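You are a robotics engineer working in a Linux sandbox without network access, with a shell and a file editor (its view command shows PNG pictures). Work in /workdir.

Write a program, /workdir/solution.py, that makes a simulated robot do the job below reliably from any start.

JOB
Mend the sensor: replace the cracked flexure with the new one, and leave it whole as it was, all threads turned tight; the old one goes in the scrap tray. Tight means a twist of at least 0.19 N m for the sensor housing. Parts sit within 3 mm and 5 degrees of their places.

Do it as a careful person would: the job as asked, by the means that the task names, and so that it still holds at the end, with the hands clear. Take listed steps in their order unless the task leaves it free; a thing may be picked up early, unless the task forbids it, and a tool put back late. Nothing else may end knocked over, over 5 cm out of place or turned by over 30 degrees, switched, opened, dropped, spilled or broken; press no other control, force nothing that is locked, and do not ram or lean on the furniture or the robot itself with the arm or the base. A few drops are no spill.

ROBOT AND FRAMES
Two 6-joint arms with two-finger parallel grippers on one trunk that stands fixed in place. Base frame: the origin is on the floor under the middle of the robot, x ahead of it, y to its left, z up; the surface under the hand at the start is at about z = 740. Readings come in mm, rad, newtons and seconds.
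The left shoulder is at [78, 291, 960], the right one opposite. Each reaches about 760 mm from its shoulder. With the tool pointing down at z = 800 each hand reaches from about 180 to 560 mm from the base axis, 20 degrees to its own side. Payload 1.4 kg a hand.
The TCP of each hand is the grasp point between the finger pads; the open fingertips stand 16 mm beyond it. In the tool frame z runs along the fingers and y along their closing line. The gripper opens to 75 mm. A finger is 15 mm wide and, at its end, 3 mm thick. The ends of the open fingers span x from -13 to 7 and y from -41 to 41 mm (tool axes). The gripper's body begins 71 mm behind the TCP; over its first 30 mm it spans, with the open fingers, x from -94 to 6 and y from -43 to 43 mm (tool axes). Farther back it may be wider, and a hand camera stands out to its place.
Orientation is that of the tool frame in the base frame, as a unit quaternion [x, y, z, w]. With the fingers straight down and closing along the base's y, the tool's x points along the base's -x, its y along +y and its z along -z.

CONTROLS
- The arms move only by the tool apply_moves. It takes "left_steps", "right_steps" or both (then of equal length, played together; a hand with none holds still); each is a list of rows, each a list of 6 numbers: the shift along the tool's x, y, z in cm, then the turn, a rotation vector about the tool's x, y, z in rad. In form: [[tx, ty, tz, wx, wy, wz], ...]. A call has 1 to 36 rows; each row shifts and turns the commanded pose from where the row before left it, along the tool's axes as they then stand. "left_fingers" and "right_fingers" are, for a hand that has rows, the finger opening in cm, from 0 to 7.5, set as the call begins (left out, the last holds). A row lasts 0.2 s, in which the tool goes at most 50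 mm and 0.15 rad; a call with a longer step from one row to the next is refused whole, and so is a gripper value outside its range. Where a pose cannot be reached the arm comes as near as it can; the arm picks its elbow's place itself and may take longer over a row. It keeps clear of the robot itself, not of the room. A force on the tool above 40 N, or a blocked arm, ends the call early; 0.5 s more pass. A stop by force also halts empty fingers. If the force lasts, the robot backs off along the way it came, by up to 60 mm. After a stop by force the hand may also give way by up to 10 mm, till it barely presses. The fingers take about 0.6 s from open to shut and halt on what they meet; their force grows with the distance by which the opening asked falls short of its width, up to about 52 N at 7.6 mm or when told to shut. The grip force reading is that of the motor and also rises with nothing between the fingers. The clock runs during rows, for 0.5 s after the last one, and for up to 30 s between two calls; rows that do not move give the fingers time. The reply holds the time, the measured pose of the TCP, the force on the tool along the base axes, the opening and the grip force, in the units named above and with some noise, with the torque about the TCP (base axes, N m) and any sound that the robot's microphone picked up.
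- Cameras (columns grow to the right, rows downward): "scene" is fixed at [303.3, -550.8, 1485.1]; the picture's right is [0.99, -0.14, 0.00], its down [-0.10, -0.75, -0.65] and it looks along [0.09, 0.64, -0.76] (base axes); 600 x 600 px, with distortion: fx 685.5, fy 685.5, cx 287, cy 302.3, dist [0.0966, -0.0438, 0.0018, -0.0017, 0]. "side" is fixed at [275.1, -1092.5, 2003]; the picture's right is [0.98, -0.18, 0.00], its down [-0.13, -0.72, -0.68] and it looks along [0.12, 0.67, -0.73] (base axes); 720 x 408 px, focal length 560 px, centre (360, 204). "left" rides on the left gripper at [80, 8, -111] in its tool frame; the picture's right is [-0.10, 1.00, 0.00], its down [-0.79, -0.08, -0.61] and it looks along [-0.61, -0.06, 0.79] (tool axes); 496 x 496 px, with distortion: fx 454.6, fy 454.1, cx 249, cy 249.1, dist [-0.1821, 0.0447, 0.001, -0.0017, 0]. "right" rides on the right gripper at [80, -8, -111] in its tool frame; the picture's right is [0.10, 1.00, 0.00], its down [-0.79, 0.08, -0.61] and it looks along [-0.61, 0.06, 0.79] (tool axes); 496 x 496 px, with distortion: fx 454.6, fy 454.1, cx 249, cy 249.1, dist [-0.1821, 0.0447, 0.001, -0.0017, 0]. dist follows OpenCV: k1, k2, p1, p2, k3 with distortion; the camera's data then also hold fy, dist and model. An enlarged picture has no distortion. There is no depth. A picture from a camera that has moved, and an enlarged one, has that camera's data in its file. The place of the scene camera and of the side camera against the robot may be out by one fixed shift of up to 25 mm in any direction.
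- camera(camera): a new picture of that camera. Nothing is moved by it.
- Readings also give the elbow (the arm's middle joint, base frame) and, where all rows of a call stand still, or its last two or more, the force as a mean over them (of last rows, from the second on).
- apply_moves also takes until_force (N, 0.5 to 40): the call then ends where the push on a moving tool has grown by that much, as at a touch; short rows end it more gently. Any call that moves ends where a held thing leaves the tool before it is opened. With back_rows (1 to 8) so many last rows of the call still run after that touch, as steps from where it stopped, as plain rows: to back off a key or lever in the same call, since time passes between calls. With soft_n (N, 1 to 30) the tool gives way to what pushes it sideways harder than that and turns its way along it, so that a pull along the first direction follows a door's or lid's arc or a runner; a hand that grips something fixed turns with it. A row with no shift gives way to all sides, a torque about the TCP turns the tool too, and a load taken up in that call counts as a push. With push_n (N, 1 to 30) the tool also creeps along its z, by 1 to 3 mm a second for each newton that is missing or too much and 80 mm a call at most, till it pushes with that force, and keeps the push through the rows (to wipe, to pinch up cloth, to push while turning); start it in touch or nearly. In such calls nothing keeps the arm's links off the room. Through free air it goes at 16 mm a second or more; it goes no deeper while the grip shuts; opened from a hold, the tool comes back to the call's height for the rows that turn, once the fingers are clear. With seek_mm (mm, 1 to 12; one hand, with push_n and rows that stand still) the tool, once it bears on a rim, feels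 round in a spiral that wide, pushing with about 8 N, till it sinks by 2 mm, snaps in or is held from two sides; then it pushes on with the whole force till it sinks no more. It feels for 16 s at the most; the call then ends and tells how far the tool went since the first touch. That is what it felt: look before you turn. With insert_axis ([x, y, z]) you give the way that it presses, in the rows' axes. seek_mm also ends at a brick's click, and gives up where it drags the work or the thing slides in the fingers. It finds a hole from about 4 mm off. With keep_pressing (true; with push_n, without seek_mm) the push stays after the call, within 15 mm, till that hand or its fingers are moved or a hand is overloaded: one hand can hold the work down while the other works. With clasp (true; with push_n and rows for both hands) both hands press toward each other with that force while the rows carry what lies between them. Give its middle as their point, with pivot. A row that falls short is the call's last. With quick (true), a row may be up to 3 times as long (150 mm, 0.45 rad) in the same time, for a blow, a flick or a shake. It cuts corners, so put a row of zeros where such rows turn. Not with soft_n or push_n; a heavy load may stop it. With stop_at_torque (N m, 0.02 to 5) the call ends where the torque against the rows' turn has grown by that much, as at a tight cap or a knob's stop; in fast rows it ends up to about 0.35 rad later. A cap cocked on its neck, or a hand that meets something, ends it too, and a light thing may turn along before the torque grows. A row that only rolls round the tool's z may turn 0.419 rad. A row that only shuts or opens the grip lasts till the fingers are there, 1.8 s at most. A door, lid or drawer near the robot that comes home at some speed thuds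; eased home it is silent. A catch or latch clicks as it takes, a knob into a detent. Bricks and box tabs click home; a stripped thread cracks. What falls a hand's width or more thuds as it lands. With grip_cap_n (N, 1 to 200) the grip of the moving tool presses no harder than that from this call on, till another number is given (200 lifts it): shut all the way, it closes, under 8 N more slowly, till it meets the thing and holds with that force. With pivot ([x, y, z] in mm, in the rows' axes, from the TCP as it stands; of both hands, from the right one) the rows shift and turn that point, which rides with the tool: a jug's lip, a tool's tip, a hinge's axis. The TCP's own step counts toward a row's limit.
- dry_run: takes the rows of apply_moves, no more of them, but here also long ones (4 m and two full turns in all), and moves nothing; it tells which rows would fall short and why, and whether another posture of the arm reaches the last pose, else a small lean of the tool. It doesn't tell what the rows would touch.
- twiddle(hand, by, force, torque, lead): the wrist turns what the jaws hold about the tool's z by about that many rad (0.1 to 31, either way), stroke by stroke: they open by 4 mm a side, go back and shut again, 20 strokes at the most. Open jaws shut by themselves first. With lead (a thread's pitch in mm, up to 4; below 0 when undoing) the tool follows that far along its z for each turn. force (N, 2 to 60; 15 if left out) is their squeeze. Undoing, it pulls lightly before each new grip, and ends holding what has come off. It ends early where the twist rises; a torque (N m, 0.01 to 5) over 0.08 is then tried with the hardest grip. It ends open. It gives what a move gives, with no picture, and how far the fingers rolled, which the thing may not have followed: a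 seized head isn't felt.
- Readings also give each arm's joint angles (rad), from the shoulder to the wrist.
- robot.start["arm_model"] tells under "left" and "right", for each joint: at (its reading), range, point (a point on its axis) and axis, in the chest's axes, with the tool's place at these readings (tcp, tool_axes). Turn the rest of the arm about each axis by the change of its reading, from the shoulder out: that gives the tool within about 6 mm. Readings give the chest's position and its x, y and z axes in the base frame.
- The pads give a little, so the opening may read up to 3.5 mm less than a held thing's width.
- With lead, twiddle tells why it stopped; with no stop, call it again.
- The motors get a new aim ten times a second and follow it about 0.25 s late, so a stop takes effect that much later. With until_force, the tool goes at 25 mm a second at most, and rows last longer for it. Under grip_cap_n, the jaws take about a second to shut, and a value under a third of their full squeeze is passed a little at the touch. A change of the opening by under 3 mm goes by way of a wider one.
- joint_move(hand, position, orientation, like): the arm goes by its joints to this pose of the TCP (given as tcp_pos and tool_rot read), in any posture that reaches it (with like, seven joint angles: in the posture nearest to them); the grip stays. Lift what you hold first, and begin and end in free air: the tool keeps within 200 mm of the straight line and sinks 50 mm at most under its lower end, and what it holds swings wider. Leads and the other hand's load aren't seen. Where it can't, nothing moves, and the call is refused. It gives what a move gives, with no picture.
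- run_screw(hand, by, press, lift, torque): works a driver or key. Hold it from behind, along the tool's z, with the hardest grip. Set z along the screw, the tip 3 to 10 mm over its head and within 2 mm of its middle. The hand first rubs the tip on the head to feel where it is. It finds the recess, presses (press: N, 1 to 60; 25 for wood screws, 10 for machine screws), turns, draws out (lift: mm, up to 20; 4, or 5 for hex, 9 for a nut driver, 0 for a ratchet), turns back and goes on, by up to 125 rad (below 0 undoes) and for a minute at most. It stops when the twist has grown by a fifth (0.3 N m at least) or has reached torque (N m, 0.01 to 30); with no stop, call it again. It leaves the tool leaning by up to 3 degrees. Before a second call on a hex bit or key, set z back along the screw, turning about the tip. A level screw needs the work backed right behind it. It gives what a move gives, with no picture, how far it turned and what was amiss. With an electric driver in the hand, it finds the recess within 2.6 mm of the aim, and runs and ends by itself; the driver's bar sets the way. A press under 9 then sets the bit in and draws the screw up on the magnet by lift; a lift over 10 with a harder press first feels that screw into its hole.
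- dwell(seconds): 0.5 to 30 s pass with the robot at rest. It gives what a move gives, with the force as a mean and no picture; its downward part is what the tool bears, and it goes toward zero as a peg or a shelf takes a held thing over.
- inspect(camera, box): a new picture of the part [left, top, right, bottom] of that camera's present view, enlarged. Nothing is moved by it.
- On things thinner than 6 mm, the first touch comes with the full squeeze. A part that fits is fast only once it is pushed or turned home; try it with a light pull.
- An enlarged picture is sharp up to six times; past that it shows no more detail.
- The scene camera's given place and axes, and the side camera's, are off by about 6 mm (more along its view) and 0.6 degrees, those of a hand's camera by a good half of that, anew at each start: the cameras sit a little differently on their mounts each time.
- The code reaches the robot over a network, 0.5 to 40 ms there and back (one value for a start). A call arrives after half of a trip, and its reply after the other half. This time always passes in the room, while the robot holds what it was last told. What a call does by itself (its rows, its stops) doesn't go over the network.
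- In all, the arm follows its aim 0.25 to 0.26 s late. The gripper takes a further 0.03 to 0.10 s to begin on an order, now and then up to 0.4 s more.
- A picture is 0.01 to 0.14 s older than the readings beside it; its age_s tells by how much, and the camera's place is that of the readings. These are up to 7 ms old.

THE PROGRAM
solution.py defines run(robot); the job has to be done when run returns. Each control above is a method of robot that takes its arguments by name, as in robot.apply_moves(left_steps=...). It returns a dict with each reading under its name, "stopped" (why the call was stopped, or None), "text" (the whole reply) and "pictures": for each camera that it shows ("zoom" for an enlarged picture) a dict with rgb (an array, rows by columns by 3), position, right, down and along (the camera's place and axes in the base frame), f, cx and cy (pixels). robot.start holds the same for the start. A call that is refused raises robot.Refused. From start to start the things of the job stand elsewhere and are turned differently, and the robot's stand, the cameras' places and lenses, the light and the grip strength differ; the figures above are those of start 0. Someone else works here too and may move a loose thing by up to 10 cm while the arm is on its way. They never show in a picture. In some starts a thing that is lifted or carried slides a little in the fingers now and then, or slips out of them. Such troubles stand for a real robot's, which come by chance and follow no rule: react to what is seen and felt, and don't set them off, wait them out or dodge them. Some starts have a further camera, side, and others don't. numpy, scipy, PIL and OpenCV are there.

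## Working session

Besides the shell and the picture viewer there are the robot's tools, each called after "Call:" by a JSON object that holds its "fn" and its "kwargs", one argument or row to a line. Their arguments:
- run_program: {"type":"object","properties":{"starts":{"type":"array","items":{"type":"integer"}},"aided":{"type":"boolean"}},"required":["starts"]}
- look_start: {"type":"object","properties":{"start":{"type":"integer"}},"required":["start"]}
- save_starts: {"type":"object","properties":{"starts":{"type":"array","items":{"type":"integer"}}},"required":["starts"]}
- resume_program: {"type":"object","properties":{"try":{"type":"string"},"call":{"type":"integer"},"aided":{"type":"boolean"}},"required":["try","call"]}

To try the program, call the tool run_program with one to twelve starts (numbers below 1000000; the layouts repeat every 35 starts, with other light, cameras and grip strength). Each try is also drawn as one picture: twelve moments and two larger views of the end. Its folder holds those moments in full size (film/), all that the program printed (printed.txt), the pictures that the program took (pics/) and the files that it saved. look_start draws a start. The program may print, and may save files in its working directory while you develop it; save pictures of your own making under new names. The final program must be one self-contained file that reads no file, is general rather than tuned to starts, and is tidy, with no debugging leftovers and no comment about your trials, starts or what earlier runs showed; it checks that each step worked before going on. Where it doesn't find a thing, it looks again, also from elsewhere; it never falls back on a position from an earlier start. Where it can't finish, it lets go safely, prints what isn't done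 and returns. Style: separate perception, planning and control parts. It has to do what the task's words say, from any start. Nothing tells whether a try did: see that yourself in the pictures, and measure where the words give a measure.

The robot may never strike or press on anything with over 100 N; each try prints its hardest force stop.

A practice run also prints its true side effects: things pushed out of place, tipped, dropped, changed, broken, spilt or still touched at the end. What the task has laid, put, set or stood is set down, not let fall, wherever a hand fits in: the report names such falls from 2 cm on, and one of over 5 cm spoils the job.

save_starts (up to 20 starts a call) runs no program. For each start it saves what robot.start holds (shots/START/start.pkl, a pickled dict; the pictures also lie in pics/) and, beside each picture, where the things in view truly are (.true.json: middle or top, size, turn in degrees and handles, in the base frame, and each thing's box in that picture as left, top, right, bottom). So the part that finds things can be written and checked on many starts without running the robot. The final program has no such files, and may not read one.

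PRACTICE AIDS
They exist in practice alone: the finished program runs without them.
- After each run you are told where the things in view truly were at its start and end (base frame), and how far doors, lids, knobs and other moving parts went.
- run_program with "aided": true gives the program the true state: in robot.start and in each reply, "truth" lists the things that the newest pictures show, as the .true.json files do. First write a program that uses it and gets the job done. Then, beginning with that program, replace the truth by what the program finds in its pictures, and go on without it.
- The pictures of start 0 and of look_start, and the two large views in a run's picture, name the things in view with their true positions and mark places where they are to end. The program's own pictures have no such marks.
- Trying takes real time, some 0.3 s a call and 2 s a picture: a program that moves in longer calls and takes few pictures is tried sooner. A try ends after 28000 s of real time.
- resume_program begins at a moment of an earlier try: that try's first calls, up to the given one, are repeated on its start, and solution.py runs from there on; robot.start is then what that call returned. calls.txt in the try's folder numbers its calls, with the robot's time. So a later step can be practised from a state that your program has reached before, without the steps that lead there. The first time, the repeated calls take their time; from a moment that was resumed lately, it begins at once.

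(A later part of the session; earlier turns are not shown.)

```bash
cd /workdir; cat src/c_vision.py
```

```text
# ====================================================================== perception

class View:
    """A picture with its lens; place is the camera's pose in the work frame."""

    def __init__(self, picture):
        self.rgb = np.asarray(picture["rgb"])
        self.size = np.array(self.rgb.shape[1::-1])
        axes = np.array([picture["right"], picture["down"], picture["along"]], float).T
        self.place = pose(picture["position"], rot(rotvec(axes)))
        self.focal = np.array([picture["f"], picture.get("fy", picture["f"])], float)
        self.centre = np.array([picture["cx"], picture["cy"]], float) - 0.5
        self.dist = np.array(picture.get("dist", [0] * 5), float)
        self.image = balanced(cv2.GaussianBlur(np.sqrt(self.rgb.astype(np.float32) / 255), (0, 0), 0.7))
        self.ground = np.median(self.image[:self.size[1] // 2:4, ::4], (0, 1))
        self.blocked = np.zeros(self.rgb.shape[:2], np.uint8)

    def pixels(self, Q):
        """Pixels of points in the camera's frame."""
        depth = np.maximum(Q[..., 2], 1e-3)
        x, y = Q[..., 0] / depth, Q[..., 1] / depth
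        r = np.minimum(x * x + y * y, 1.2)
        k1, k2, p1, p2, k3 = self.dist
        gain = 1 + r * (k1 + r * (k2 + r * k3))
        bent = [x * gain + 2 * p1 * x * y + p2 * (r + 2 * x * x), y * gain + p1 * (r + 2 * y * y) + 2 * p2 * x * y]
        return np.clip(np.stack(bent, -1) * self.focal + self.centre, -2e4, 2e4)

    def project(self, points):
        """Pixels of points in the work frame."""
        return self.pixels(apply(inv(self.place), points))

    def shows(self, uv):
        """Which pixels lie in the picture and are not blocked."""
        inside = (uv > 3).all(-1) & (uv < self.size - 4).all(-1)
        ij = np.clip(np.round(uv), 0, self.size - 1).astype(int)
        return inside & (self.blocked[ij[..., 1], ij[..., 0]] == 0)

    def block(self, points):
        """Rule out the part of the picture that a convex body with these corners covers."""
        cv2.fillConvexPoly(self.blocked, cv2.convexHull(self.project(points).astype(np.int32)), 1)

    def without(self, bodies):
        """The same view with these bodies blocked too, as far as they lie ahead of the camera."""
        view = copy.copy(self)
        view.blocked = self.blocked.copy()
        for points in bodies:
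            if apply(inv(self.place), points)[:, 2].min() > 20:
                view.block(points)
        return view

    def aim_at(self, z):
        """The point at height z in the middle of the picture's upper half."""
        way = self.place[:3, :3] @ [0, -0.15, 1]
        return self.place[:3, 3] + way * (z - self.place[2, 3]) / min(way[2], -0.5)

    def sample(self, uv):
        u, v = np.moveaxis(uv, -1, 0).astype(np.float32)
        if not u.size:
            return np.zeros((*u.shape, 3), np.float32)
        return cv2.remap(self.image, u, v, cv2.INTER_LINEAR, borderMode=cv2.BORDER_REPLICATE)

    def from_above(self, centre, half, step):
        """The level through centre, redrawn as seen from above: its points, their colours, which are seen."""
        ticks = np.arange(-(half // step), half // step + 1) * step
        points = np.stack(np.meshgrid(ticks, ticks, [0], indexing="ij"), -1)[:, :, 0] + np.asarray(centre, float)
        uv = self.project(points)
        return points, self.sample(uv), self.shows(uv)

    def edge_near(self, uv, normals, polarity, reach):
        """Distance along each normal to the best edge, and that edge's contrast."""
        count = int(np.ceil(reach * 2)) + 3
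        steps = np.arange(-count, count + 1) * 0.5
        grid, along = uv[:, None] + steps[None, :, None] * normals[:, None], normals[:, None, ::-1] * [-1, 1]
        profile = sum(self.sample(grid + a * along) for a in (-1.5, 0, 1.5)) / 3
        slope, steps = profile[:, 2:] - profile[:, :-2], steps[1:-1]
        size = np.where(slope.sum(2) * polarity[:, None] < 0, 0, np.linalg.norm(slope, axis=2) / np.sqrt(3))
        peak = np.zeros(size.shape, bool)
        peak[:, 1:-1] = (size[:, 1:-1] >= size[:, :-2]) & (size[:, 1:-1] > size[:, 2:])
        best = np.argmax(peak * size * np.exp(-(steps / reach) ** 2), 1).clip(1, len(steps) - 2)
        rows = np.arange(len(best))
        a, b, c = size[rows, best - 1], size[rows, best], size[rows, best + 1]
        between = np.clip(0.25 * (a - c) / np.minimum(a - 2 * b + c, -1e-9), -0.5, 0.5)
        return steps[best] + between, b * peak[rows, best]


# ---- edge models: each maps the eye, in the model's frame, to edge points, their outward
# normals and their polarity (1: brighter outside, 0: either)

def edge_set(groups):
    """Join groups of (points, normals, polarity, which of them count)."""
    return (np.vstack([P[keep] for P, _, _, keep in groups]), np.vstack([N[keep] for _, N, _, keep in groups]),
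            np.concatenate([np.full(int(keep.sum()), float(sign)) for _, _, sign, keep in groups]))


def round_model(solids, marks=(), screens=(), boxes=()):
    """Cylinders with marks on them; screens hide edges, boxes are dark against the table."""
    rims = {}
    for solid in solids:
        for z in solid.rims():
            rims.setdefault((round(solid.radius / 2 - 0.1), round(z)), round_mark(solid.radius - 0.05, z, solid.xy))
    level, out = joined([*rims.values(), *marks])

    def model(eye):
        P, N = joined([(level, across(level, out, eye)), *(solid.sides(eye) for solid in solids)])
        groups = [(P, N, 0, in_sight(P, eye, solids, -0.45) & in_sight(P, eye, screens, 0.2))]
        for box in boxes:
            P, N = box.outline(eye)
            others = [*solids, *screens, *(b for b in boxes if b is not box)]
            groups.append((P, N, 1, in_sight(P, eye, others, 1.5, np.inf)))
        return edge_set(groups)
    return model


def base_model(tower, unsure=()):
    """The base with the parts on it; the unsure ones only hide what lies behind them."""
    sure = [part for part in tower if part not in unsure]
    screens = [Cylinder(solid.radius + 1, solid.low, solid.high + 6) for solid in stacked(list(unsure), 0)[0]]
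    solids, marks = stacked(sure, 0) if HOUSING not in unsure else ([], [])
    return round_model([COLLAR, *([] if HOUSING in tower else PINS), *solids], marks, [BOSS, *screens], PLATE)


FINGER_EDGES = [((3.9, 0, 16), (-3.5, 0, 16), 5, (0, -1, 0)), ((-6.2, 0, 14.8), (-20.9, 0, -2.4), 16, (0, -1, 0)),
                ((6, 3.27, 12.9), (6, 7.3, -9.2), 12, (0, 1, 0)), ((5.6, 0.8, 16.2), (5.8, 1.8, 16.4), 3, (0, 0, 1))]
FINGER_HULLS = [[(7, -0.5, 17.5), (-6, -0.5, 17.5), (7, 3.6, 17.5), (7, 9, -13), (7, -0.5, -13), (-31, -0.5, -13)],
                [(7, 8.5, -11), (7, -0.5, -11), (-29, -0.5, -11), (7, 33, -62), (7, -0.5, -62), (-72, -0.5, -62)]]
PALM = [(x, y, z) for x in (-90, 8) for y in (-50, 50) for z in (-62, -70)]


def on_finger(points, gap, side):
    return (np.asarray(points, float) + [0, gap / 2, 0]) * [1, side, 1]


def finger_model(gap):
    def model(eye):
        groups = []
        for side, (a, b, count, out) in itertools.product((-1, 1), FINGER_EDGES):
            P = on_finger(np.linspace(a, b, count), gap, side)
            N = unit(np.cross(P[-1] - P[0], P - eye))
            groups.append((P, N * np.sign(N @ (np.array(out) * [1, side, 1]))[:, None], 1, np.ones(count, bool)))
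        return edge_set(groups)
    return model


def block_gripper(view, tool, gap):
    for side, hull in itertools.product((-1, 1), FINGER_HULLS):
        view.block(apply(tool, on_finger(hull, gap, side)))
    view.block(apply(tool, PALM))


# ---- fitting a model to a picture

def spread(*deviations):
    return np.diag(np.square(deviations))


def turned(doubt, R):
    """The covariance of three shifts and three turns, in the axes that R leads to."""
    axes = np.kron(np.eye(2), R)
    return axes @ doubt @ axes.T


class Fit:
    """Pose T of a model in the work frame, found by drawing its edges onto the picture's.

    The guess holds with the covariance doubt (three shifts, three turns about the point pivot,
    in the model's axes). share tells how many of the edges in view were found.
    """

    def __init__(self, view, model, guess, doubt, reaches, pivot=(0, 0, 0), start=np.zeros(6)):
        pivot, prior, camera = np.array(pivot, float), np.linalg.inv(doubt), inv(view.place)
        self.T, self.share, self.count, self.cov = self.stepped(guess, start, pivot), 0.0, 0, doubt
        slack = max(0.8, 0.33 * view.focal[0] / max(50.0, norm(apply(camera @ guess, pivot))))
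        for reach in np.array(reaches) * slack / 0.8:
            P, uv, normals, polarity = self.edges(view, model)
            if len(P) < 12:
                return
            shift, contrast = view.edge_near(uv, normals, polarity, reach)
            found, trust = uv + shift[:, None] * normals, np.clip((contrast - 0.004) / 0.016, 0, 1)
            for scale in np.maximum(reach * np.array([0.5, 0.4, 0.3]), 0.6 * slack):
                local = camera @ self.T
                Q = apply(local, P)
                uv = view.pixels(Q)
                miss = ((found - uv) * normals).sum(1)
                G = ((view.pixels(Q + 0.01 * local[:3, :3].T[:, None]) - uv) * normals).sum(2).T / 0.01
                J, weight = np.c_[G, np.cross(P - pivot, G)], trust / (1 + (miss / scale) ** 2) ** 2 / scale ** 2
                drift = inv(guess) @ self.T
                H = J.T @ (J * weight[:, None]) + prior
                pull = prior @ np.r_[apply(drift, pivot) - pivot, rotvec(drift[:3, :3])]
                self.T = self.stepped(self.T, np.linalg.solve(H, J.T @ (weight * miss) - pull), pivot)
        good = (np.abs(((found - view.project(apply(self.T, P))) * normals).sum(1)) < 1.3 * slack) & (trust > 0.15)
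        self.points, self.good = P, good
        if pull @ doubt @ pull < 30:
            self.share, self.count, self.cov = good.mean(), int(good.sum()), np.linalg.inv(H)

    @staticmethod
    def stepped(T, step, pivot):
        return T @ pose(step[:3] + pivot, rot(step[3:])) @ pose(-pivot)

    def holds(self, share, count):
        return self.share >= share and self.count >= count

    @property
    def merit(self):
        return self.count * self.share ** 2

    def edges(self, view, model):
        local = inv(view.place) @ self.T
        P, N, polarity = model(inv(local)[:3, 3])
        Q, M = apply(local, P), N @ local[:3, :3].T
        uv = view.pixels(Q)
        normals = unit(view.pixels(Q + 0.1 * unit(np.cross(M, Q))) - uv)[:, ::-1] * [1, -1]
        normals *= np.sign(((view.pixels(Q + 0.1 * M) - uv) * normals).sum(1))[:, None]
        seen = view.shows(uv) & (Q[:, 2] > 10)
        return P[seen], uv[seen], normals[seen], polarity[seen]


NARROW, WIDE = (4, 3, 2, 1.5, 1.5), (14, 10, 7, 5, 3, 2, 1.5, 1.5)


def best_of(fits):
    return max(fits, key=lambda fit: fit.merit, default=None)


def best_fit(view, model, guess, doubt, pivot=(0, 0, 0), tries=8, enough=0.85, credit=lambda T: 1.0):
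    """Fit from the guess and from poses scattered round it, until one explains the picture well.

    credit rates a pose by other signs than the edges.
    """
    rng, best = np.random.default_rng(0), None
    scattered = ((WIDE[1:], 0.7 * rng.multivariate_normal(np.zeros(6), doubt)) for _ in range(tries))
    for reaches, start in [(NARROW, np.zeros(6)), (WIDE, np.zeros(6)), *scattered]:
        if start.any() and best.share > enough:
            break
        fit = Fit(view, model, guess, doubt, reaches, pivot, start)
        fit.share *= credit(fit.T)
        best = best_of([best or fit, fit])
    return best


def fit_mount(view, mount, gap):
    """The tool as its own camera sees it, from the outline of the open fingers."""
    doubt, tool = spread(4, 4, 4, 0.003, 0.003, 0.003), view.place @ inv(mount)
    return best_of([Fit(view, finger_model(gap), tool, doubt, WIDE[2:], mount[:3, 3], np.r_[shift, 0, 0, 0])
                    for shift in itertools.product((-5, 0, 5), (-4, 0, 4), (-4, 4))])


# ---- colours

TABLE_HUES = (0.12, -0.19)


def hues(colours):
    """log(red / green) and log(blue / green)."""
    level = np.log(colours ** 2 + 0.008)
    return level[..., 0] - level[..., 1], level[..., 2] - level[..., 1]


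def balanced(image):
    """The picture without its colour cast, which the table shows."""
    red, blue = hues(image)
    table = (np.abs(red - TABLE_HUES[0]) < 0.3) & (np.abs(blue - TABLE_HUES[1]) < 0.3) & (image.mean(2) > 0.45)
    if table.mean() < 0.05:
        return image
    cast = np.array([np.median(red[table]) - TABLE_HUES[0], 0, np.median(blue[table]) - TABLE_HUES[1]])
    return image * np.exp(-cast / 2).astype(np.float32)


def coloured(view, colours, name):
    """Which colours from the view are of this kind."""
    red, blue = hues(colours)
    kinds = {"red": red > 0.65, "blue": (red < -0.2) & (blue > 0.1), "green": (red < -0.12) & (blue <= 0.1),
             "warm": (red > 0.12) & (red <= 0.65) & (blue < -0.38)}
    kinds["plain"] = ~np.any(list(kinds.values()), 0)
    kinds["pale"] = kinds["plain"] & (colours.mean(-1) > 0.6 * view.ground.mean())
    kinds["ruby"] = kinds["red"] | ((red > 0.4) & ~kinds["warm"])  # so small that it mixes with what is round it
    return kinds[name]


def colour_share(view, points, name):
    uv = view.project(points)
    uv = uv[view.shows(uv)]
    return coloured(view, view.sample(uv[None])[0], name).mean() if len(uv) > 3 else np.nan


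def skin(part, eye):
    """Points of a part that show its colour from eye, in its own frame."""
    if part is STYLUS:
        points = RUBY.centre + 2.0 * RUBY.sides(eye)[1]
        seen = in_sight(points, eye, part.solids[:-1], 0.4)
        return points[seen] if seen.any() else points
    ends = [circle(part.body.radius - 2.5, 40) + z * UP for z in (0, part.height) if part.pinned or z == 0]
    points = np.vstack([circle(part.body.radius, 60) + part.middle, *ends])
    return points[in_sight(points, eye, part.solids, -0.45)]


def colours_match(view, pile, T):
    """Whether each part of the pile shows its colour, were the pile at T."""
    eye = apply(inv(T), view.place[:3, 3])
    if pile.foot is STYLUS:
        shaft = apply(T, np.outer(np.arange(36, 80, 2), UP))
        return likeness(view, STYLUS, T) > 0.85 and colour_share(view, shaft, "plain") > 0.5
    for part in pile.parts:
        rise = (part.seat - pile.foot.seat) * UP
        points = skin(part, eye - rise) + rise
        if colour_share(view, apply(T, points[in_sight(points, eye, pile.solids, -0.45)]), part.colour) < 0.25:
            return False
    if pile.foot is HOUSING:
        return lid_matches(view, T, eye)
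    return abs(unit(eye - pile.foot.middle)[2]) > 0.25  # seen edge-on, a ring looks like any block


def striking(view, colours, name):
    """Which colours are of this kind and unlike the table's."""
    return coloured(view, colours, name) & (np.linalg.norm(colours - view.ground, axis=-1) > 0.07)


def likeness(view, part, T):
    """From 0 to 1: how much more the part's colour shows on it than just outside its outline, were it at T."""
    def share(points):
        uv = view.project(apply(T, points))
        return striking(view, view.sample(uv[None])[0], part.colour)[view.shows(uv)].sum() / max(view.shows(uv).sum(), 4)

    eye, solid = apply(inv(T), view.place[:3, 3]), RUBY if part is STYLUS else part.body
    P, N = RUBY.sides(eye) if part is STYLUS else round_model([solid])(eye)[:2]
    outside = P + 2.5 * N
    return 0.5 + (share(skin(part, eye)) - share(outside[in_sight(outside, eye, [solid], 1.0, np.inf)])) / 2


def lid_matches(view, T, eye):
    """Whether an end of the housing shows, and is pale if it is the lid, or blue or dark if it is the mouth."""
    lid = eye[2] > HOUSING.middle[2]
    face = circle(17, 24) + lid * HOUSING.height * UP
    uv = view.project(apply(T, face))
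    if unit(eye - face.mean(0))[2] * (1 if lid else -1) < 0.15 or view.shows(uv).sum() < 8:
        return False
    colours = view.sample(uv[view.shows(uv)][None])[0]
    pale = (hues(colours)[0] > -0.3) & (colours.mean(1) > 0.3)
    return (pale == lid).mean() > 0.7


# ---- finding things from a rough idea of where they are

def peaks(score, count, spacing):
    """Indices of the highest, well separated values in a stack of maps."""
    top, found = score.max(0), []
    for _ in range(count):
        i, j = np.unravel_index(np.argmax(top), top.shape)
        found.append((int(np.argmax(score[:, i, j])), i, j, top[i, j]))
        top[max(0, i - spacing):i + spacing, max(0, j - spacing):j + spacing] = -np.inf
    return found


def match_outline(view, mark, centre, half, yaws=(0.0,), step=1.0, count=4):
    """Places and yaws near centre at which the picture has edges like the level outline mark."""
    (P, out), centre = mark, np.array(centre, float)
    pad, bins = int(np.abs(P[:, :2]).max() * 1.42 / step) + 2, 12
    points, colours, seen = view.from_above(centre + P[0, 2] * UP, half + pad * step, step)
    slopes = np.stack([cv2.Sobel(colours, cv2.CV_32F, k, 1 - k) for k in (0, 1)], -1) / 8
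    slopes = np.take_along_axis(slopes, np.linalg.norm(slopes, axis=3).argmax(2)[..., None, None], 2)[:, :, 0]
    size, angle = np.linalg.norm(slopes, axis=2), np.arctan2(slopes[..., 1], slopes[..., 0])
    size = size / (size + 0.012) * cv2.erode(seen.astype(np.uint8), np.ones((3, 3)))
    maps = [cv2.GaussianBlur((size * np.cos(2 * (angle - k * np.pi / bins))).astype(np.float32), (0, 0), 0.6)
            for k in range(bins)]
    maps = [(m + cv2.dilate(m, np.ones((3, 3)))) / 2 for m in maps]
    width = len(points) - 2 * pad
    score = np.zeros((len(yaws), width, width), np.float32)
    for k, yaw in enumerate(yaws):
        cells = np.round(P @ rot(yaw * UP).T / step).astype(int) + pad
        kinds = np.round((np.arctan2(out[:, 1], out[:, 0]) + yaw) * bins / np.pi).astype(int) % bins
        for (i, j, _), kind in zip(cells, kinds):
            score[k] += maps[kind][i:i + width, j:j + width]
    return [(upright([*points[i + pad, j + pad, :2], centre[2]], yaws[k]), value / len(P))
            for k, i, j, value in peaks(score, count, int(6 / step) + 1) if value / len(P) > 0.08]


def match_patch(view, colour, size, z, centre, half, step=3.0):
    """Pose on the table of a rectangle of this colour near centre, and how well it matches."""
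    points, colours, seen = view.from_above([*centre[:2], z], half + max(size), step)
    votes = np.where(coloured(view, colours, colour), 1, -1).astype(np.float32) * seen
    ticks = np.arange(-int(norm(size) / step) - 5, int(norm(size) / step) + 6) * step
    cells = np.stack(np.meshgrid(ticks, ticks, indexing="ij"), -1)
    yaws, score = np.arange(0, np.pi / 2 if size[0] == size[1] else np.pi, np.pi / 36), []
    for yaw in yaws:
        excess = (np.abs(cells @ rot(yaw * UP)[:2, :2]) - size).max(-1)
        kernel = np.where(excess < 0, 1, np.where(excess < 15, -1, 0)).astype(np.float32)
        score.append(cv2.filter2D(votes, -1, kernel / np.abs(kernel).sum(), borderType=cv2.BORDER_CONSTANT))
    k, i, j, value = peaks(np.array(score), 1, 1)[0]
    return upright([*points[i, j, :2], TABLE], yaws[k]), value


def find_base(view, tower, yaws, unsure=()):
    """The sensor's base anywhere in the picture, though the camera's place is only roughly known."""
    points, colours, seen = view.from_above([*view.aim_at(TABLE)[:2], TABLE + 12], 380, 4.0)
    if not seen.any():
        return None
    light = colours.mean(2)
    dark = cv2.blur(((light < 0.8 * np.median(light[seen])) & seen).astype(np.float32), (25, 25))
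    around = cv2.blur(((light < 0.8 * np.median(light[seen])) & seen).astype(np.float32), (45, 45))
    model, fits = base_model(tower, unsure), []
    for _, i, j, _ in peaks((dark - around)[None], 3, 20):
        found = [match for dz in (-14, 0, 14) for match in match_outline(
            view, polygon_mark(PLATE_OUTLINE, 8, 4), slid(view, points[i, j], TABLE + dz), 56, yaws, 2.0, 1)]
        for T, _ in sorted(found, key=lambda match: -match[1])[:2]:
            fits.append(best_fit(view, model, T, spread(6, 6, 10, 0.06, 0.06, 0.06), tries=5))
        if fits and best_of(fits).share > 0.8 and best_of(fits).count > 150:
            break
    return best_of(fits)


def slid(view, point, z):
    """The point at height z on the same line of sight."""
    eye = view.place[:3, 3]
    return eye + (point - eye) * (z - eye[2]) / (point[2] - eye[2])


def screens_of(pile, depth):
    """What hides the foot of a pile that sits so deep in its place."""
    return [Cylinder(SOCKET.radius, 0, depth)] if pile.foot is STYLUS and depth else []


def band_share(view, part, T):
    """How much of the side of a ring shows its colour, were the ring at T."""
    out = circle(1.0, 40)
    out = out[out @ unit(apply(inv(T), view.place[:3, 3])) > 0.25]
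    band = np.vstack([out * part.body.radius + share * part.height * UP for share in (0.25, 0.7)])
    return colour_share(view, apply(T, band), part.colour)


def fit_pile(view, pile, T, doubt, screens=(), tries=6):
    """Refine the pose T of a pile; doubt is given in the work frame's axes.

    In a stack, the gauge board's green band tells the rings' edges apart.
    """
    def credit(T):
        if GAUGE not in pile.parts or len(pile.parts) == 1:
            return 1.0
        return 0.55 + 0.6 * np.nan_to_num(band_share(view, GAUGE, T @ pile.place_of(GAUGE)), nan=0.75)

    model = round_model(pile.solids, pile.marks, screens)
    return best_fit(view, model, T, turned(doubt, T[:3, :3].T), pile.foot.middle, tries, credit=credit)


def fit_held(view, pile, guess, tool):
    """Refine the pose of a pile in the fingers. It may have slid down, and so have lost its lowest rings."""
    axes = rot(yaw_of(tool) * UP)
    fit = fit_pile(view, pile, guess, turned(spread(0.4, 0.3, 1.5, 0.008, 0.02, 0.03), axes), tries=1)
    for slide in range(0, int(pile.foot.height - pile.foot.tip), 8):
        if fit.share < 0.7:
            other = fit_pile(view, pile, raised(guess, -slide), turned(spread(4, 1.5, 6, 0.04, 0.15, 0.15), axes))
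            fit = other if other.merit > 1.4 * fit.merit else fit
    if len(pile.parts) > 1 and fit.share < 0.7:
        rest = fit_held(view, Pile(pile.parts[1:], None), guess, tool)
        rest.T = rest.T @ inv(pile.place_of(pile.parts[1]))
        return best_of([fit, rest])
    return rightly_turned(view, pile, fit) if pile.foot.pinned and len(pile.parts) == 1 and fit.share < 0.8 else fit


def hangs_under(view, ring, pile, T):
    """Whether the colour and the edges of a further ring show under a pile at T."""
    whole, T = Pile([ring, *pile.parts], None), T @ pile.place_of(ring)
    fit = Fit(view, round_model(whole.solids, whole.marks), T, spread(0.4, 0.4, 0.6, 0.006, 0.006, 0.006), NARROW)
    edges = fit.good[fit.points[:, 2] < ring.height - 2] if fit.share else np.zeros(0)
    return len(edges) > 20 and edges.mean() + band_share(view, ring, T) > 1.57


def rightly_turned(view, pile, fit):
    """The fit of a ring, turned about its axis if the pin holes show clearly better elsewhere."""
    doubt = spread(0.7, 0.7, 0.7, 0.015, 0.015, 0.12)
    turns = [np.pi / 2] if fit.share > 0.82 or fit.share < 0.45 else np.arange(1, 12) * np.pi / 12
    other = best_of(fit_pile(view, pile, spun(fit.T, turn), doubt, tries=0) for turn in turns)
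    return other if other.merit > 1.12 * fit.merit else fit


def find_standing(view, pile, centre, half, lean, yaw):
    """Fits of a pile that stands within half of centre, its yaw given as near to yaw as its symmetry lets."""
    top = pile.parts[-1]
    face, rise = top.body, top.seat - pile.foot.seat
    rim = round_mark(face.radius - 0.2, face.high + rise)
    pattern = joined([rim, *((P + rise * UP, out) for P, out in top.marks if P[0, 2] > 0)])
    yaws = yaw + np.arange(-12, 12) * np.pi / 24 if top.pinned else (yaw,)
    for rough, _ in match_outline(view, rim if top.pinned else pattern, centre, half, count=3 if half < 60 else 8):
        for T, _ in match_outline(view, pattern, rough[:3, 3], 3, yaws, count=1):
            crosswise = spun(T, wrap(yaw_of(T) + np.pi / 2 - yaw, np.pi) + yaw - yaw_of(T))
            for guess in [T, crosswise] if top.pinned else [T, top.overturned(T)] if top is HOUSING else [T]:
                if colours_match(view, pile, guess):
                    yield fit_pile(view, pile, guess, spread(4, 4, 5, lean, lean, 0.1), tries=2)


def find_lying(view, pile, centre, half):
    """Fits of a part that lies on its side or leans, tried in all directions round each patch of its colour."""
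    part = pile.foot
    size, count, lean = (5, 48, 0.05) if part is STYLUS else (35, 8, 0.2) if part.pinned else (35, 24, 0.05)
    leaning = [pose(z * UP) @ part.tilted(angle) for z, angle in ((18, 0.4), (27, 0.8), (30, 1.15)) if part.pinned]
    points, colours, seen = view.from_above([*centre[:2], TABLE + part.body.radius], half, 1.5)
    votes = (striking(view, colours, part.colour) & seen).astype(np.float32)
    too_wide = cv2.morphologyEx(votes, cv2.MORPH_OPEN, np.ones((2 * size + 5, 2 * size + 5)))
    votes *= 1 - cv2.dilate(too_wide, np.ones((15, 15)))
    score = cv2.blur(votes, (size, size)) - cv2.blur(votes, (3 * size, 3 * size))
    for _, i, j, value in peaks(score[None], 3, 2 * size):
        rough = []
        for stance, turn in itertools.product([part.prone, *leaning], range(count * (value > 0.2))):
            T = upright([*points[i, j, :2], TABLE], turn * 2 * np.pi / count) @ stance
            spot = apply(T, skin(part, apply(inv(T), view.place[:3, 3])).mean(0))
            T = pose(slid(view, points[i, j], spot[2]) - spot) @ T
            rough.append(fit_pile(view, pile, T, spread(7, 7, 5, lean, lean, 4 / count), tries=0))
        rough = ranked(view, part, [fit for fit in rough if colours_match(view, pile, fit.T)])
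        for fit, turn in itertools.product(rough[:3], np.arange(6 if part.pinned else 1) * np.pi / 6):
            yield fit_pile(view, pile, spun(fit.T, turn), spread(4, 4, 5, 0.12, 0.12, 0.12), tries=4 * (turn == 0))


def ranked(view, part, fits):
    return sorted(fits, key=lambda fit: -fit.merit * likeness(view, part, fit.T) ** 4)


def right_way_up(view, pile, fit):
    """The fit of a fallen gauge board, turned over if the face in view bears no gauges."""
    gauges = np.array([[*corners.mean(0), GAUGE.height] for corners in GAUGES])
    if pile.foot is GAUGE and colour_share(view, apply(fit.T, gauges), "green") > 0.7:
        return fit_pile(view, pile, GAUGE.overturned(fit.T), spread(1, 1, 2, 0.03, 0.03, 0.03), tries=0)
    return fit


def find_pile(view, pile, centre, half, yaw=0.0):
    """A pile within half of centre; a fallen one may also lie on other parts, lean on them or lie on its side."""
    fits, heights = [], (2, 13, 24, 35) if pile.fallen and pile.foot.pinned else (2,)

    def candidates():
        for z in heights:
            yield from find_standing(view, pile, [*centre[:2], TABLE + z], half, 0.1 + 0.05 * pile.fallen, yaw)
        if pile.fallen and not any(fit.holds(0.78, 60) for fit in fits):
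            yield from find_lying(view, pile, centre, half)

    for fit in candidates():
        if colours_match(view, pile, fit.T) and -12 < apply(fit.T, pile.hull())[:, 2].min() - TABLE < 42:
            fits.append(fit)
            if fit.holds(0.85, 60):
                break
    return right_way_up(view, pile, ranked(view, pile.foot, fits)[0]) if fits else None


def fit_spares(view, T, strict=False):
    """Refine the spares board's pose. Its socket must fit if it is in view, and be in view if strict."""
    model = round_model([SOCKET], [round_mark(SOCKET_BORE, SOCKET.high, SOCKET.xy)], boxes=[SPARES])
    fit = best_fit(view, model, T, spread(4, 4, 3, 0.015, 0.015, 0.05), np.r_[SOCKET.xy, SOCKET.high], 4, 0.78)
    if fit.share:
        socket = fit.good[fit.points[:, 2] > SPARES.top + 2]
        fit.share *= socket.sum() >= (20 if strict else min(20, 0.4 * len(socket) - 6))
    return fit


def fit_tray(view, T):
    """Refine the tray's pose by the outline of its red against the table."""
    box, stencil = Box((-55, -55, 0), (55, 55, TRAY_WALL), 1.0), copy.copy(view)
    red = cv2.morphologyEx(np.clip(hues(view.image)[0], 0.35, 0.85), cv2.MORPH_CLOSE, np.ones((15, 15)))
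    stencil.image = cv2.merge([cv2.GaussianBlur(1 - red, (0, 0), 1.0)] * 3)

    def model(eye):
        P, N = box.outline(eye)
        return edge_set([(P, N, 1, np.abs(P[:, :2]).min(1) < 44)])
    doubt = spread(8, 8, 3, 0.015, 0.015, 0.08)
    fit = best_of([Fit(stencil, model, T, doubt, reaches) for reaches in (WIDE, (45, 30, 20, *WIDE))])
    if not colour_share(view, apply(fit.T, circle(42, 40) + TRAY_FLOOR * UP), "red") > 0.6:
        fit.share = 0.0
    return fit


def bare_table(view, base, half, step):
    """Which cells of a grid round the base the picture shows as plain, empty table.

    Plain patches that lie wholly far from the base belong to the leaflet, the floor or the wall.
    """
    points, colours, seen = view.from_above(base[:3, 3], half, step)
    colours = cv2.GaussianBlur(colours, (0, 0), 0.6)
    (red, blue), light = hues(colours), np.log(colours.mean(2) + 1e-3)
    beige = seen & (red > 0.02) & (red < 0.4) & (blue < -0.08) & (blue > -0.42)
    if beige.sum() < 100:
        return beige & False
    alike = np.hypot(red - np.median(red[beige]), blue - np.median(blue[beige])) < 0.1
    smooth = cv2.morphologyEx(light, cv2.MORPH_GRADIENT, np.ones((3, 3))) < 0.08
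    plain = seen & alike & smooth & (light > np.median(light[beige]) - 0.3)
    patches = cv2.connectedComponents(plain.astype(np.uint8), connectivity=4)[1]
    near = (np.abs(apply(inv(base), points)[..., :2]) < (140, 300)).all(-1)
    return np.isin(patches, patches[plain & near])
```

```bash
cd /workdir; cat src/d_control.py
```

```text
# ========================================================================= control

class Hand:
    """One arm. Its poses are the motors' readings, corrected by what its camera has shown of the base.

    A Kalman filter holds that correction as offsets of the joints, of the tool and of the arm's
    foot, and a rest that only counts near the anchor, the reading at the last sighting.
    """

    SPREAD = np.repeat([0.03, 1.0, 0.004, 15.0, 0.02, 0.04, 1.0, 0.005], [6, 3, 3, 3, 2, 1, 3, 3])
    PLAY = spread(0.25, 0.25, 0.25, 0.0012, 0.0012, 0.0012)
    TOOL, FOOT, REST = slice(6, 12), slice(12, 18), slice(18, 24)

    def __init__(self, robot, side):
        self.robot, self.side, self.chain = robot, side, Chain(robot.start, side)
        self.error, self.doubt = np.zeros(24), np.diag(self.SPREAD ** 2)
        self.read(robot.start)
        self.aim, self.anchor, self.trim = self.reading, self.reading, np.zeros(6)
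        self.mount, self.mounts = inv(self.reading) @ View(robot.start["pictures"][side]).place, []
        self.sightings = 0
        self.load = self.held = None  # the pile in the fingers, and its pose in the tool's frame
        self.blind = False  # whether the load is felt, but not recognised in the picture

    def read(self, reply):
        def value(name):
            return np.array(reply[f"{self.side}_{name}"], float)
        self.reading = pose(value("tcp_pos"), Rotation.from_quat(value("tool_rot")).as_matrix())
        self.joints, self.twist = value("joint angles")[self.chain.used], value("torque")[2]
        self.gap = float(value("finger_gap"))
        self.reply = reply  #D

    # ---- where the tool truly is

    def nearness(self, readings):
        return closeness(readings, self.anchor, 150, 0.7)

    def terms(self, joints, readings):
        """How each entry of the filter displaces the tool."""
        return np.concatenate([self.chain.sensitivity(joints), self.nearness(readings)[:, None, None] * np.eye(6)], 2)

    @property
    def pose(self):
        return displaced(self.reading, self.terms(self.joints[None], self.reading[None])[0] @ self.error)

    @property
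    def trunk(self):
        """The pose of the robot's own frame in the work frame."""
        shift, yaw = self.error[self.FOOT][:3], self.error[self.FOOT][5]
        return upright(shift + MIDDLE, yaw) @ pose(-MIDDLE)

    def as_read(self, poses):
        """The readings at which the tool is truly at these poses, and the joints' margin there."""
        readings, (joints, miss) = poses, self.chain.inverse(poses)
        for _ in range(2):
            readings = displaced(poses, -self.terms(joints, readings) @ self.error)
            joints, miss = self.chain.inverse(readings, joints)
        return readings, self.chain.margin(joints) - miss / 20

    def within_reach(self, poses):
        """The poses, drawn a little towards the shoulder where the arm would be overstretched."""
        poses = poses.copy()
        for _ in range(4):
            far = self.chain.inverse(self.as_read(poses)[0])[0][:, 2] < 0.41
            if not far.any():
                break
            poses[far, :3, 3] += 5 * unit((self.chain.shoulder - poses[far, :3, 3]) * [1, 1, 0])
        return poses

    def eased(self, poses):
        """The poses, turned about the TCP as far as it takes to keep the wrist off its stops."""
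        low, high = self.chain.limits[3:].T
        for _ in range(2):
            joints = self.chain.inverse(self.as_read(poses)[0])[0]
            allowed = np.c_[joints[:, :3], np.clip(joints[:, 3:], low + 0.09, high - 0.09)]
            turns = self.chain.forward(allowed)[0] @ self.chain.forward(joints)[0].transpose(0, 2, 1)
            poses = displaced(poses, np.c_[0 * poses[:, :3, 3], rotvec(turns)])
        return poses

    def carried_over(self):
        """The filter's state and doubt with the anchor moved here, and how that state displaces the tool."""
        keep, fresh = np.ones(24), np.zeros(24)
        keep[self.REST] = self.nearness(self.reading[None])[0]
        fresh[self.REST] = (1 - keep[self.REST] ** 2) * self.SPREAD[self.REST] ** 2
        terms = np.c_[self.chain.sensitivity(self.joints[None])[0], np.eye(6)]
        return self.error * keep, self.doubt * np.outer(keep, keep) + np.diag(fresh), terms

    def pose_doubt(self):
        _, doubt, terms = self.carried_over()
        return terms @ doubt @ terms.T + self.PLAY

    def learn(self, T, noise):
        """Take in that the tool is now truly at T, give or take the covariance noise."""
        miss, (error, doubt, terms) = offset(self.pose, T), self.carried_over()
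        surprise = miss @ np.linalg.solve(self.pose_doubt() + noise, miss)
        note('  learn', self.side, miss * DEG, 'surprise', surprise, 'noise', np.sqrt(np.diag(noise)) * DEG)  #D
        doubt[self.REST, self.REST] += np.diag(self.SPREAD[self.REST] ** 2) * np.clip(surprise / 15 - 1, 0, 10)
        gain = doubt @ terms.T @ np.linalg.inv(terms @ doubt @ terms.T + self.PLAY + noise)
        self.error, self.doubt, self.anchor = error + gain @ miss, doubt - gain @ terms @ doubt, self.reading
        self.sightings += 1

    def remount(self, mount):
        """Take in a measure of where the camera sits on the tool; the camera's own pose stays as it is."""
        self.mounts.append(mount)
        mean = displaced(self.mount, np.median([offset(self.mount, m) for m in self.mounts], 0))
        if self.sightings:
            self.error[self.TOOL] += offset(np.eye(4), self.mount @ inv(mean))
        self.mount = mean

    def look(self, picture=None):
        view = View(picture or self.robot.camera(camera=self.side)["pictures"][self.side])
        view.place = self.pose @ self.mount
        if self.gap > 73 and len(self.mounts) < 7:
            fingers = fit_mount(view, self.mount, self.gap)
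            note('  mount', self.side, fingers.share, (inv(fingers.T) @ view.place)[:3, 3])  #D
            if fingers.share > 0.75:
                self.remount(inv(fingers.T) @ view.place)
                view.place = self.pose @ self.mount
        block_gripper(view, self.pose, self.gap)
        return view

    # ---- moving

    def rows(self, start, aims):
        steps = [inv(last) @ aim for last, aim in zip([start, *aims], aims)]
        return {f"{self.side}_steps": [np.r_[step[:3, 3] / 10, rotvec(step[:3, :3])].tolist() for step in steps]}

    def paced(self, aims):
        """The aims, filled in so that no row is too long. A nearly straight elbow swings unless it turns slowly."""
        ends = np.array([self.aim, *aims])
        elbow = self.chain.inverse(ends)[0][:, 2]
        counts = np.abs(np.diff(elbow)) / np.maximum(0.025, 0.25 * (np.minimum(elbow[:-1], elbow[1:]) - 0.45))
        return [step for A, B, count in zip(ends, ends[1:], counts) for step in line(A, B, 45, 0.145, count)]

    def play(self, aims, gap=None, **options):
        """Go through aims (poses as read). Tells whether the force or the twist asked for ended the way."""
        aims = self.paced(aims)
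        if gap is not None:
            options[f"{self.side}_fingers"] = float(np.clip(gap, 0, 75)) / 10
        for first in range(0, len(aims), 36):
            start, part, width = self.aim, aims[first:first + 36], self.gap
            try:
                reply = self.robot.apply_moves(**self.rows(start, part), **options)
            except self.robot.Refused as refusal:
                raise Trouble(f"a move of the {self.side} hand was refused: {refusal}") from refusal
            self.read(reply)
            self.aim, stopped = part[-1], reply.get("stopped")
            trace(self, part, options)  #D
            if stopped and "row's line" in stopped:
                self.aim = min([start, *line(start, self.aim, 0.25)], key=lambda T: norm(offset(T, self.reading)[:3]))
            elif stopped or norm(offset(self.aim, self.reading)[:3]) > 15:
                self.aim = self.reading
                if "amount asked" not in (stopped or ""):
                    raise Trouble(f"the {self.side} hand was stopped: {stopped or 'it fell short'}")
            if self.load and abs(self.gap - width) > 2.0:
                raise Trouble(f"the {self.load.name} has slipped")
            if stopped:
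                return True
        return False

    def aims(self, poses):
        return list(displaced(self.as_read(np.array(poses))[0], self.trim))

    def follow(self, poses, **options):
        aims = self.aims(poses)
        return self.play([*aims, aims[-1]], **options)

    def go(self, T, pace=15.0, **options):
        aim = self.aims([T])[0]
        return self.play([*line(self.aim, aim, pace), aim], **options)

    def retreat(self, distance):
        """Draw the tool back along the fingers, as far as the arm can."""
        way = self.eased(np.array(line(self.pose, backed(self.pose, distance), 15)))
        possible = np.cumprod(self.as_read(way)[1] > 0.03).sum()
        if possible:
            self.follow(way[:possible])

    def can_follow(self, poses):
        aims = self.aims(poses[::-1][::len(poses) // 36 + 1][::-1])
        try:
            reply = self.robot.dry_run(**self.rows(self.aim, aims))
        except self.robot.Refused:
            return False
        if reply.get(f"{self.side} hand would fall short"): note('  DRY', reply['text'][:300])  #D
        return not reply.get(f"{self.side} hand would fall short")

    def start_afresh(self):
        """Drop the trim, and trust the reading if the command has drifted away from it."""
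        lag, self.trim = offset(self.reading, self.aim), np.zeros(6)
        if norm(lag[:3]) > 6 or norm(lag[3:]) > 0.025:
            self.aim = self.reading

    def make_up(self):
        """Add to later aims the lag that the joints' friction now causes, other than in height."""
        limit = np.array([6, 6, 0, 0.04, 0.04, 0.04])
        self.trim = np.clip(offset(self.reading, self.aim), -limit, limit)

    def settle(self, T, within=0.7, height=True):
        """Work the tool to T against the joints' friction."""
        for _ in range(3):
            miss = offset(self.pose, T) * [1, 1, height, 1, 1, 1]
            if norm(miss[:2]) < within and abs(miss[2]) < within and norm(miss[3:]) < 0.015:
                break
            self.play([displaced(self.aim, miss)] * 2)
        self.make_up()

    def shift(self, dz, pace=10.0, **options):
        """Go straight up or down from where the tool is."""
        here, there = self.as_read(np.array([self.pose, raised(self.pose, dz)]))[0]
        aim = displaced(self.aim, offset(here, there))
        return self.play([*line(self.aim, aim, pace), aim], **options)

    def open(self, gap):
        self.play([self.aim] * 3, gap)

    def close(self, force):
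        self.play([self.aim] * 5, 0, grip_cap_n=force)
```

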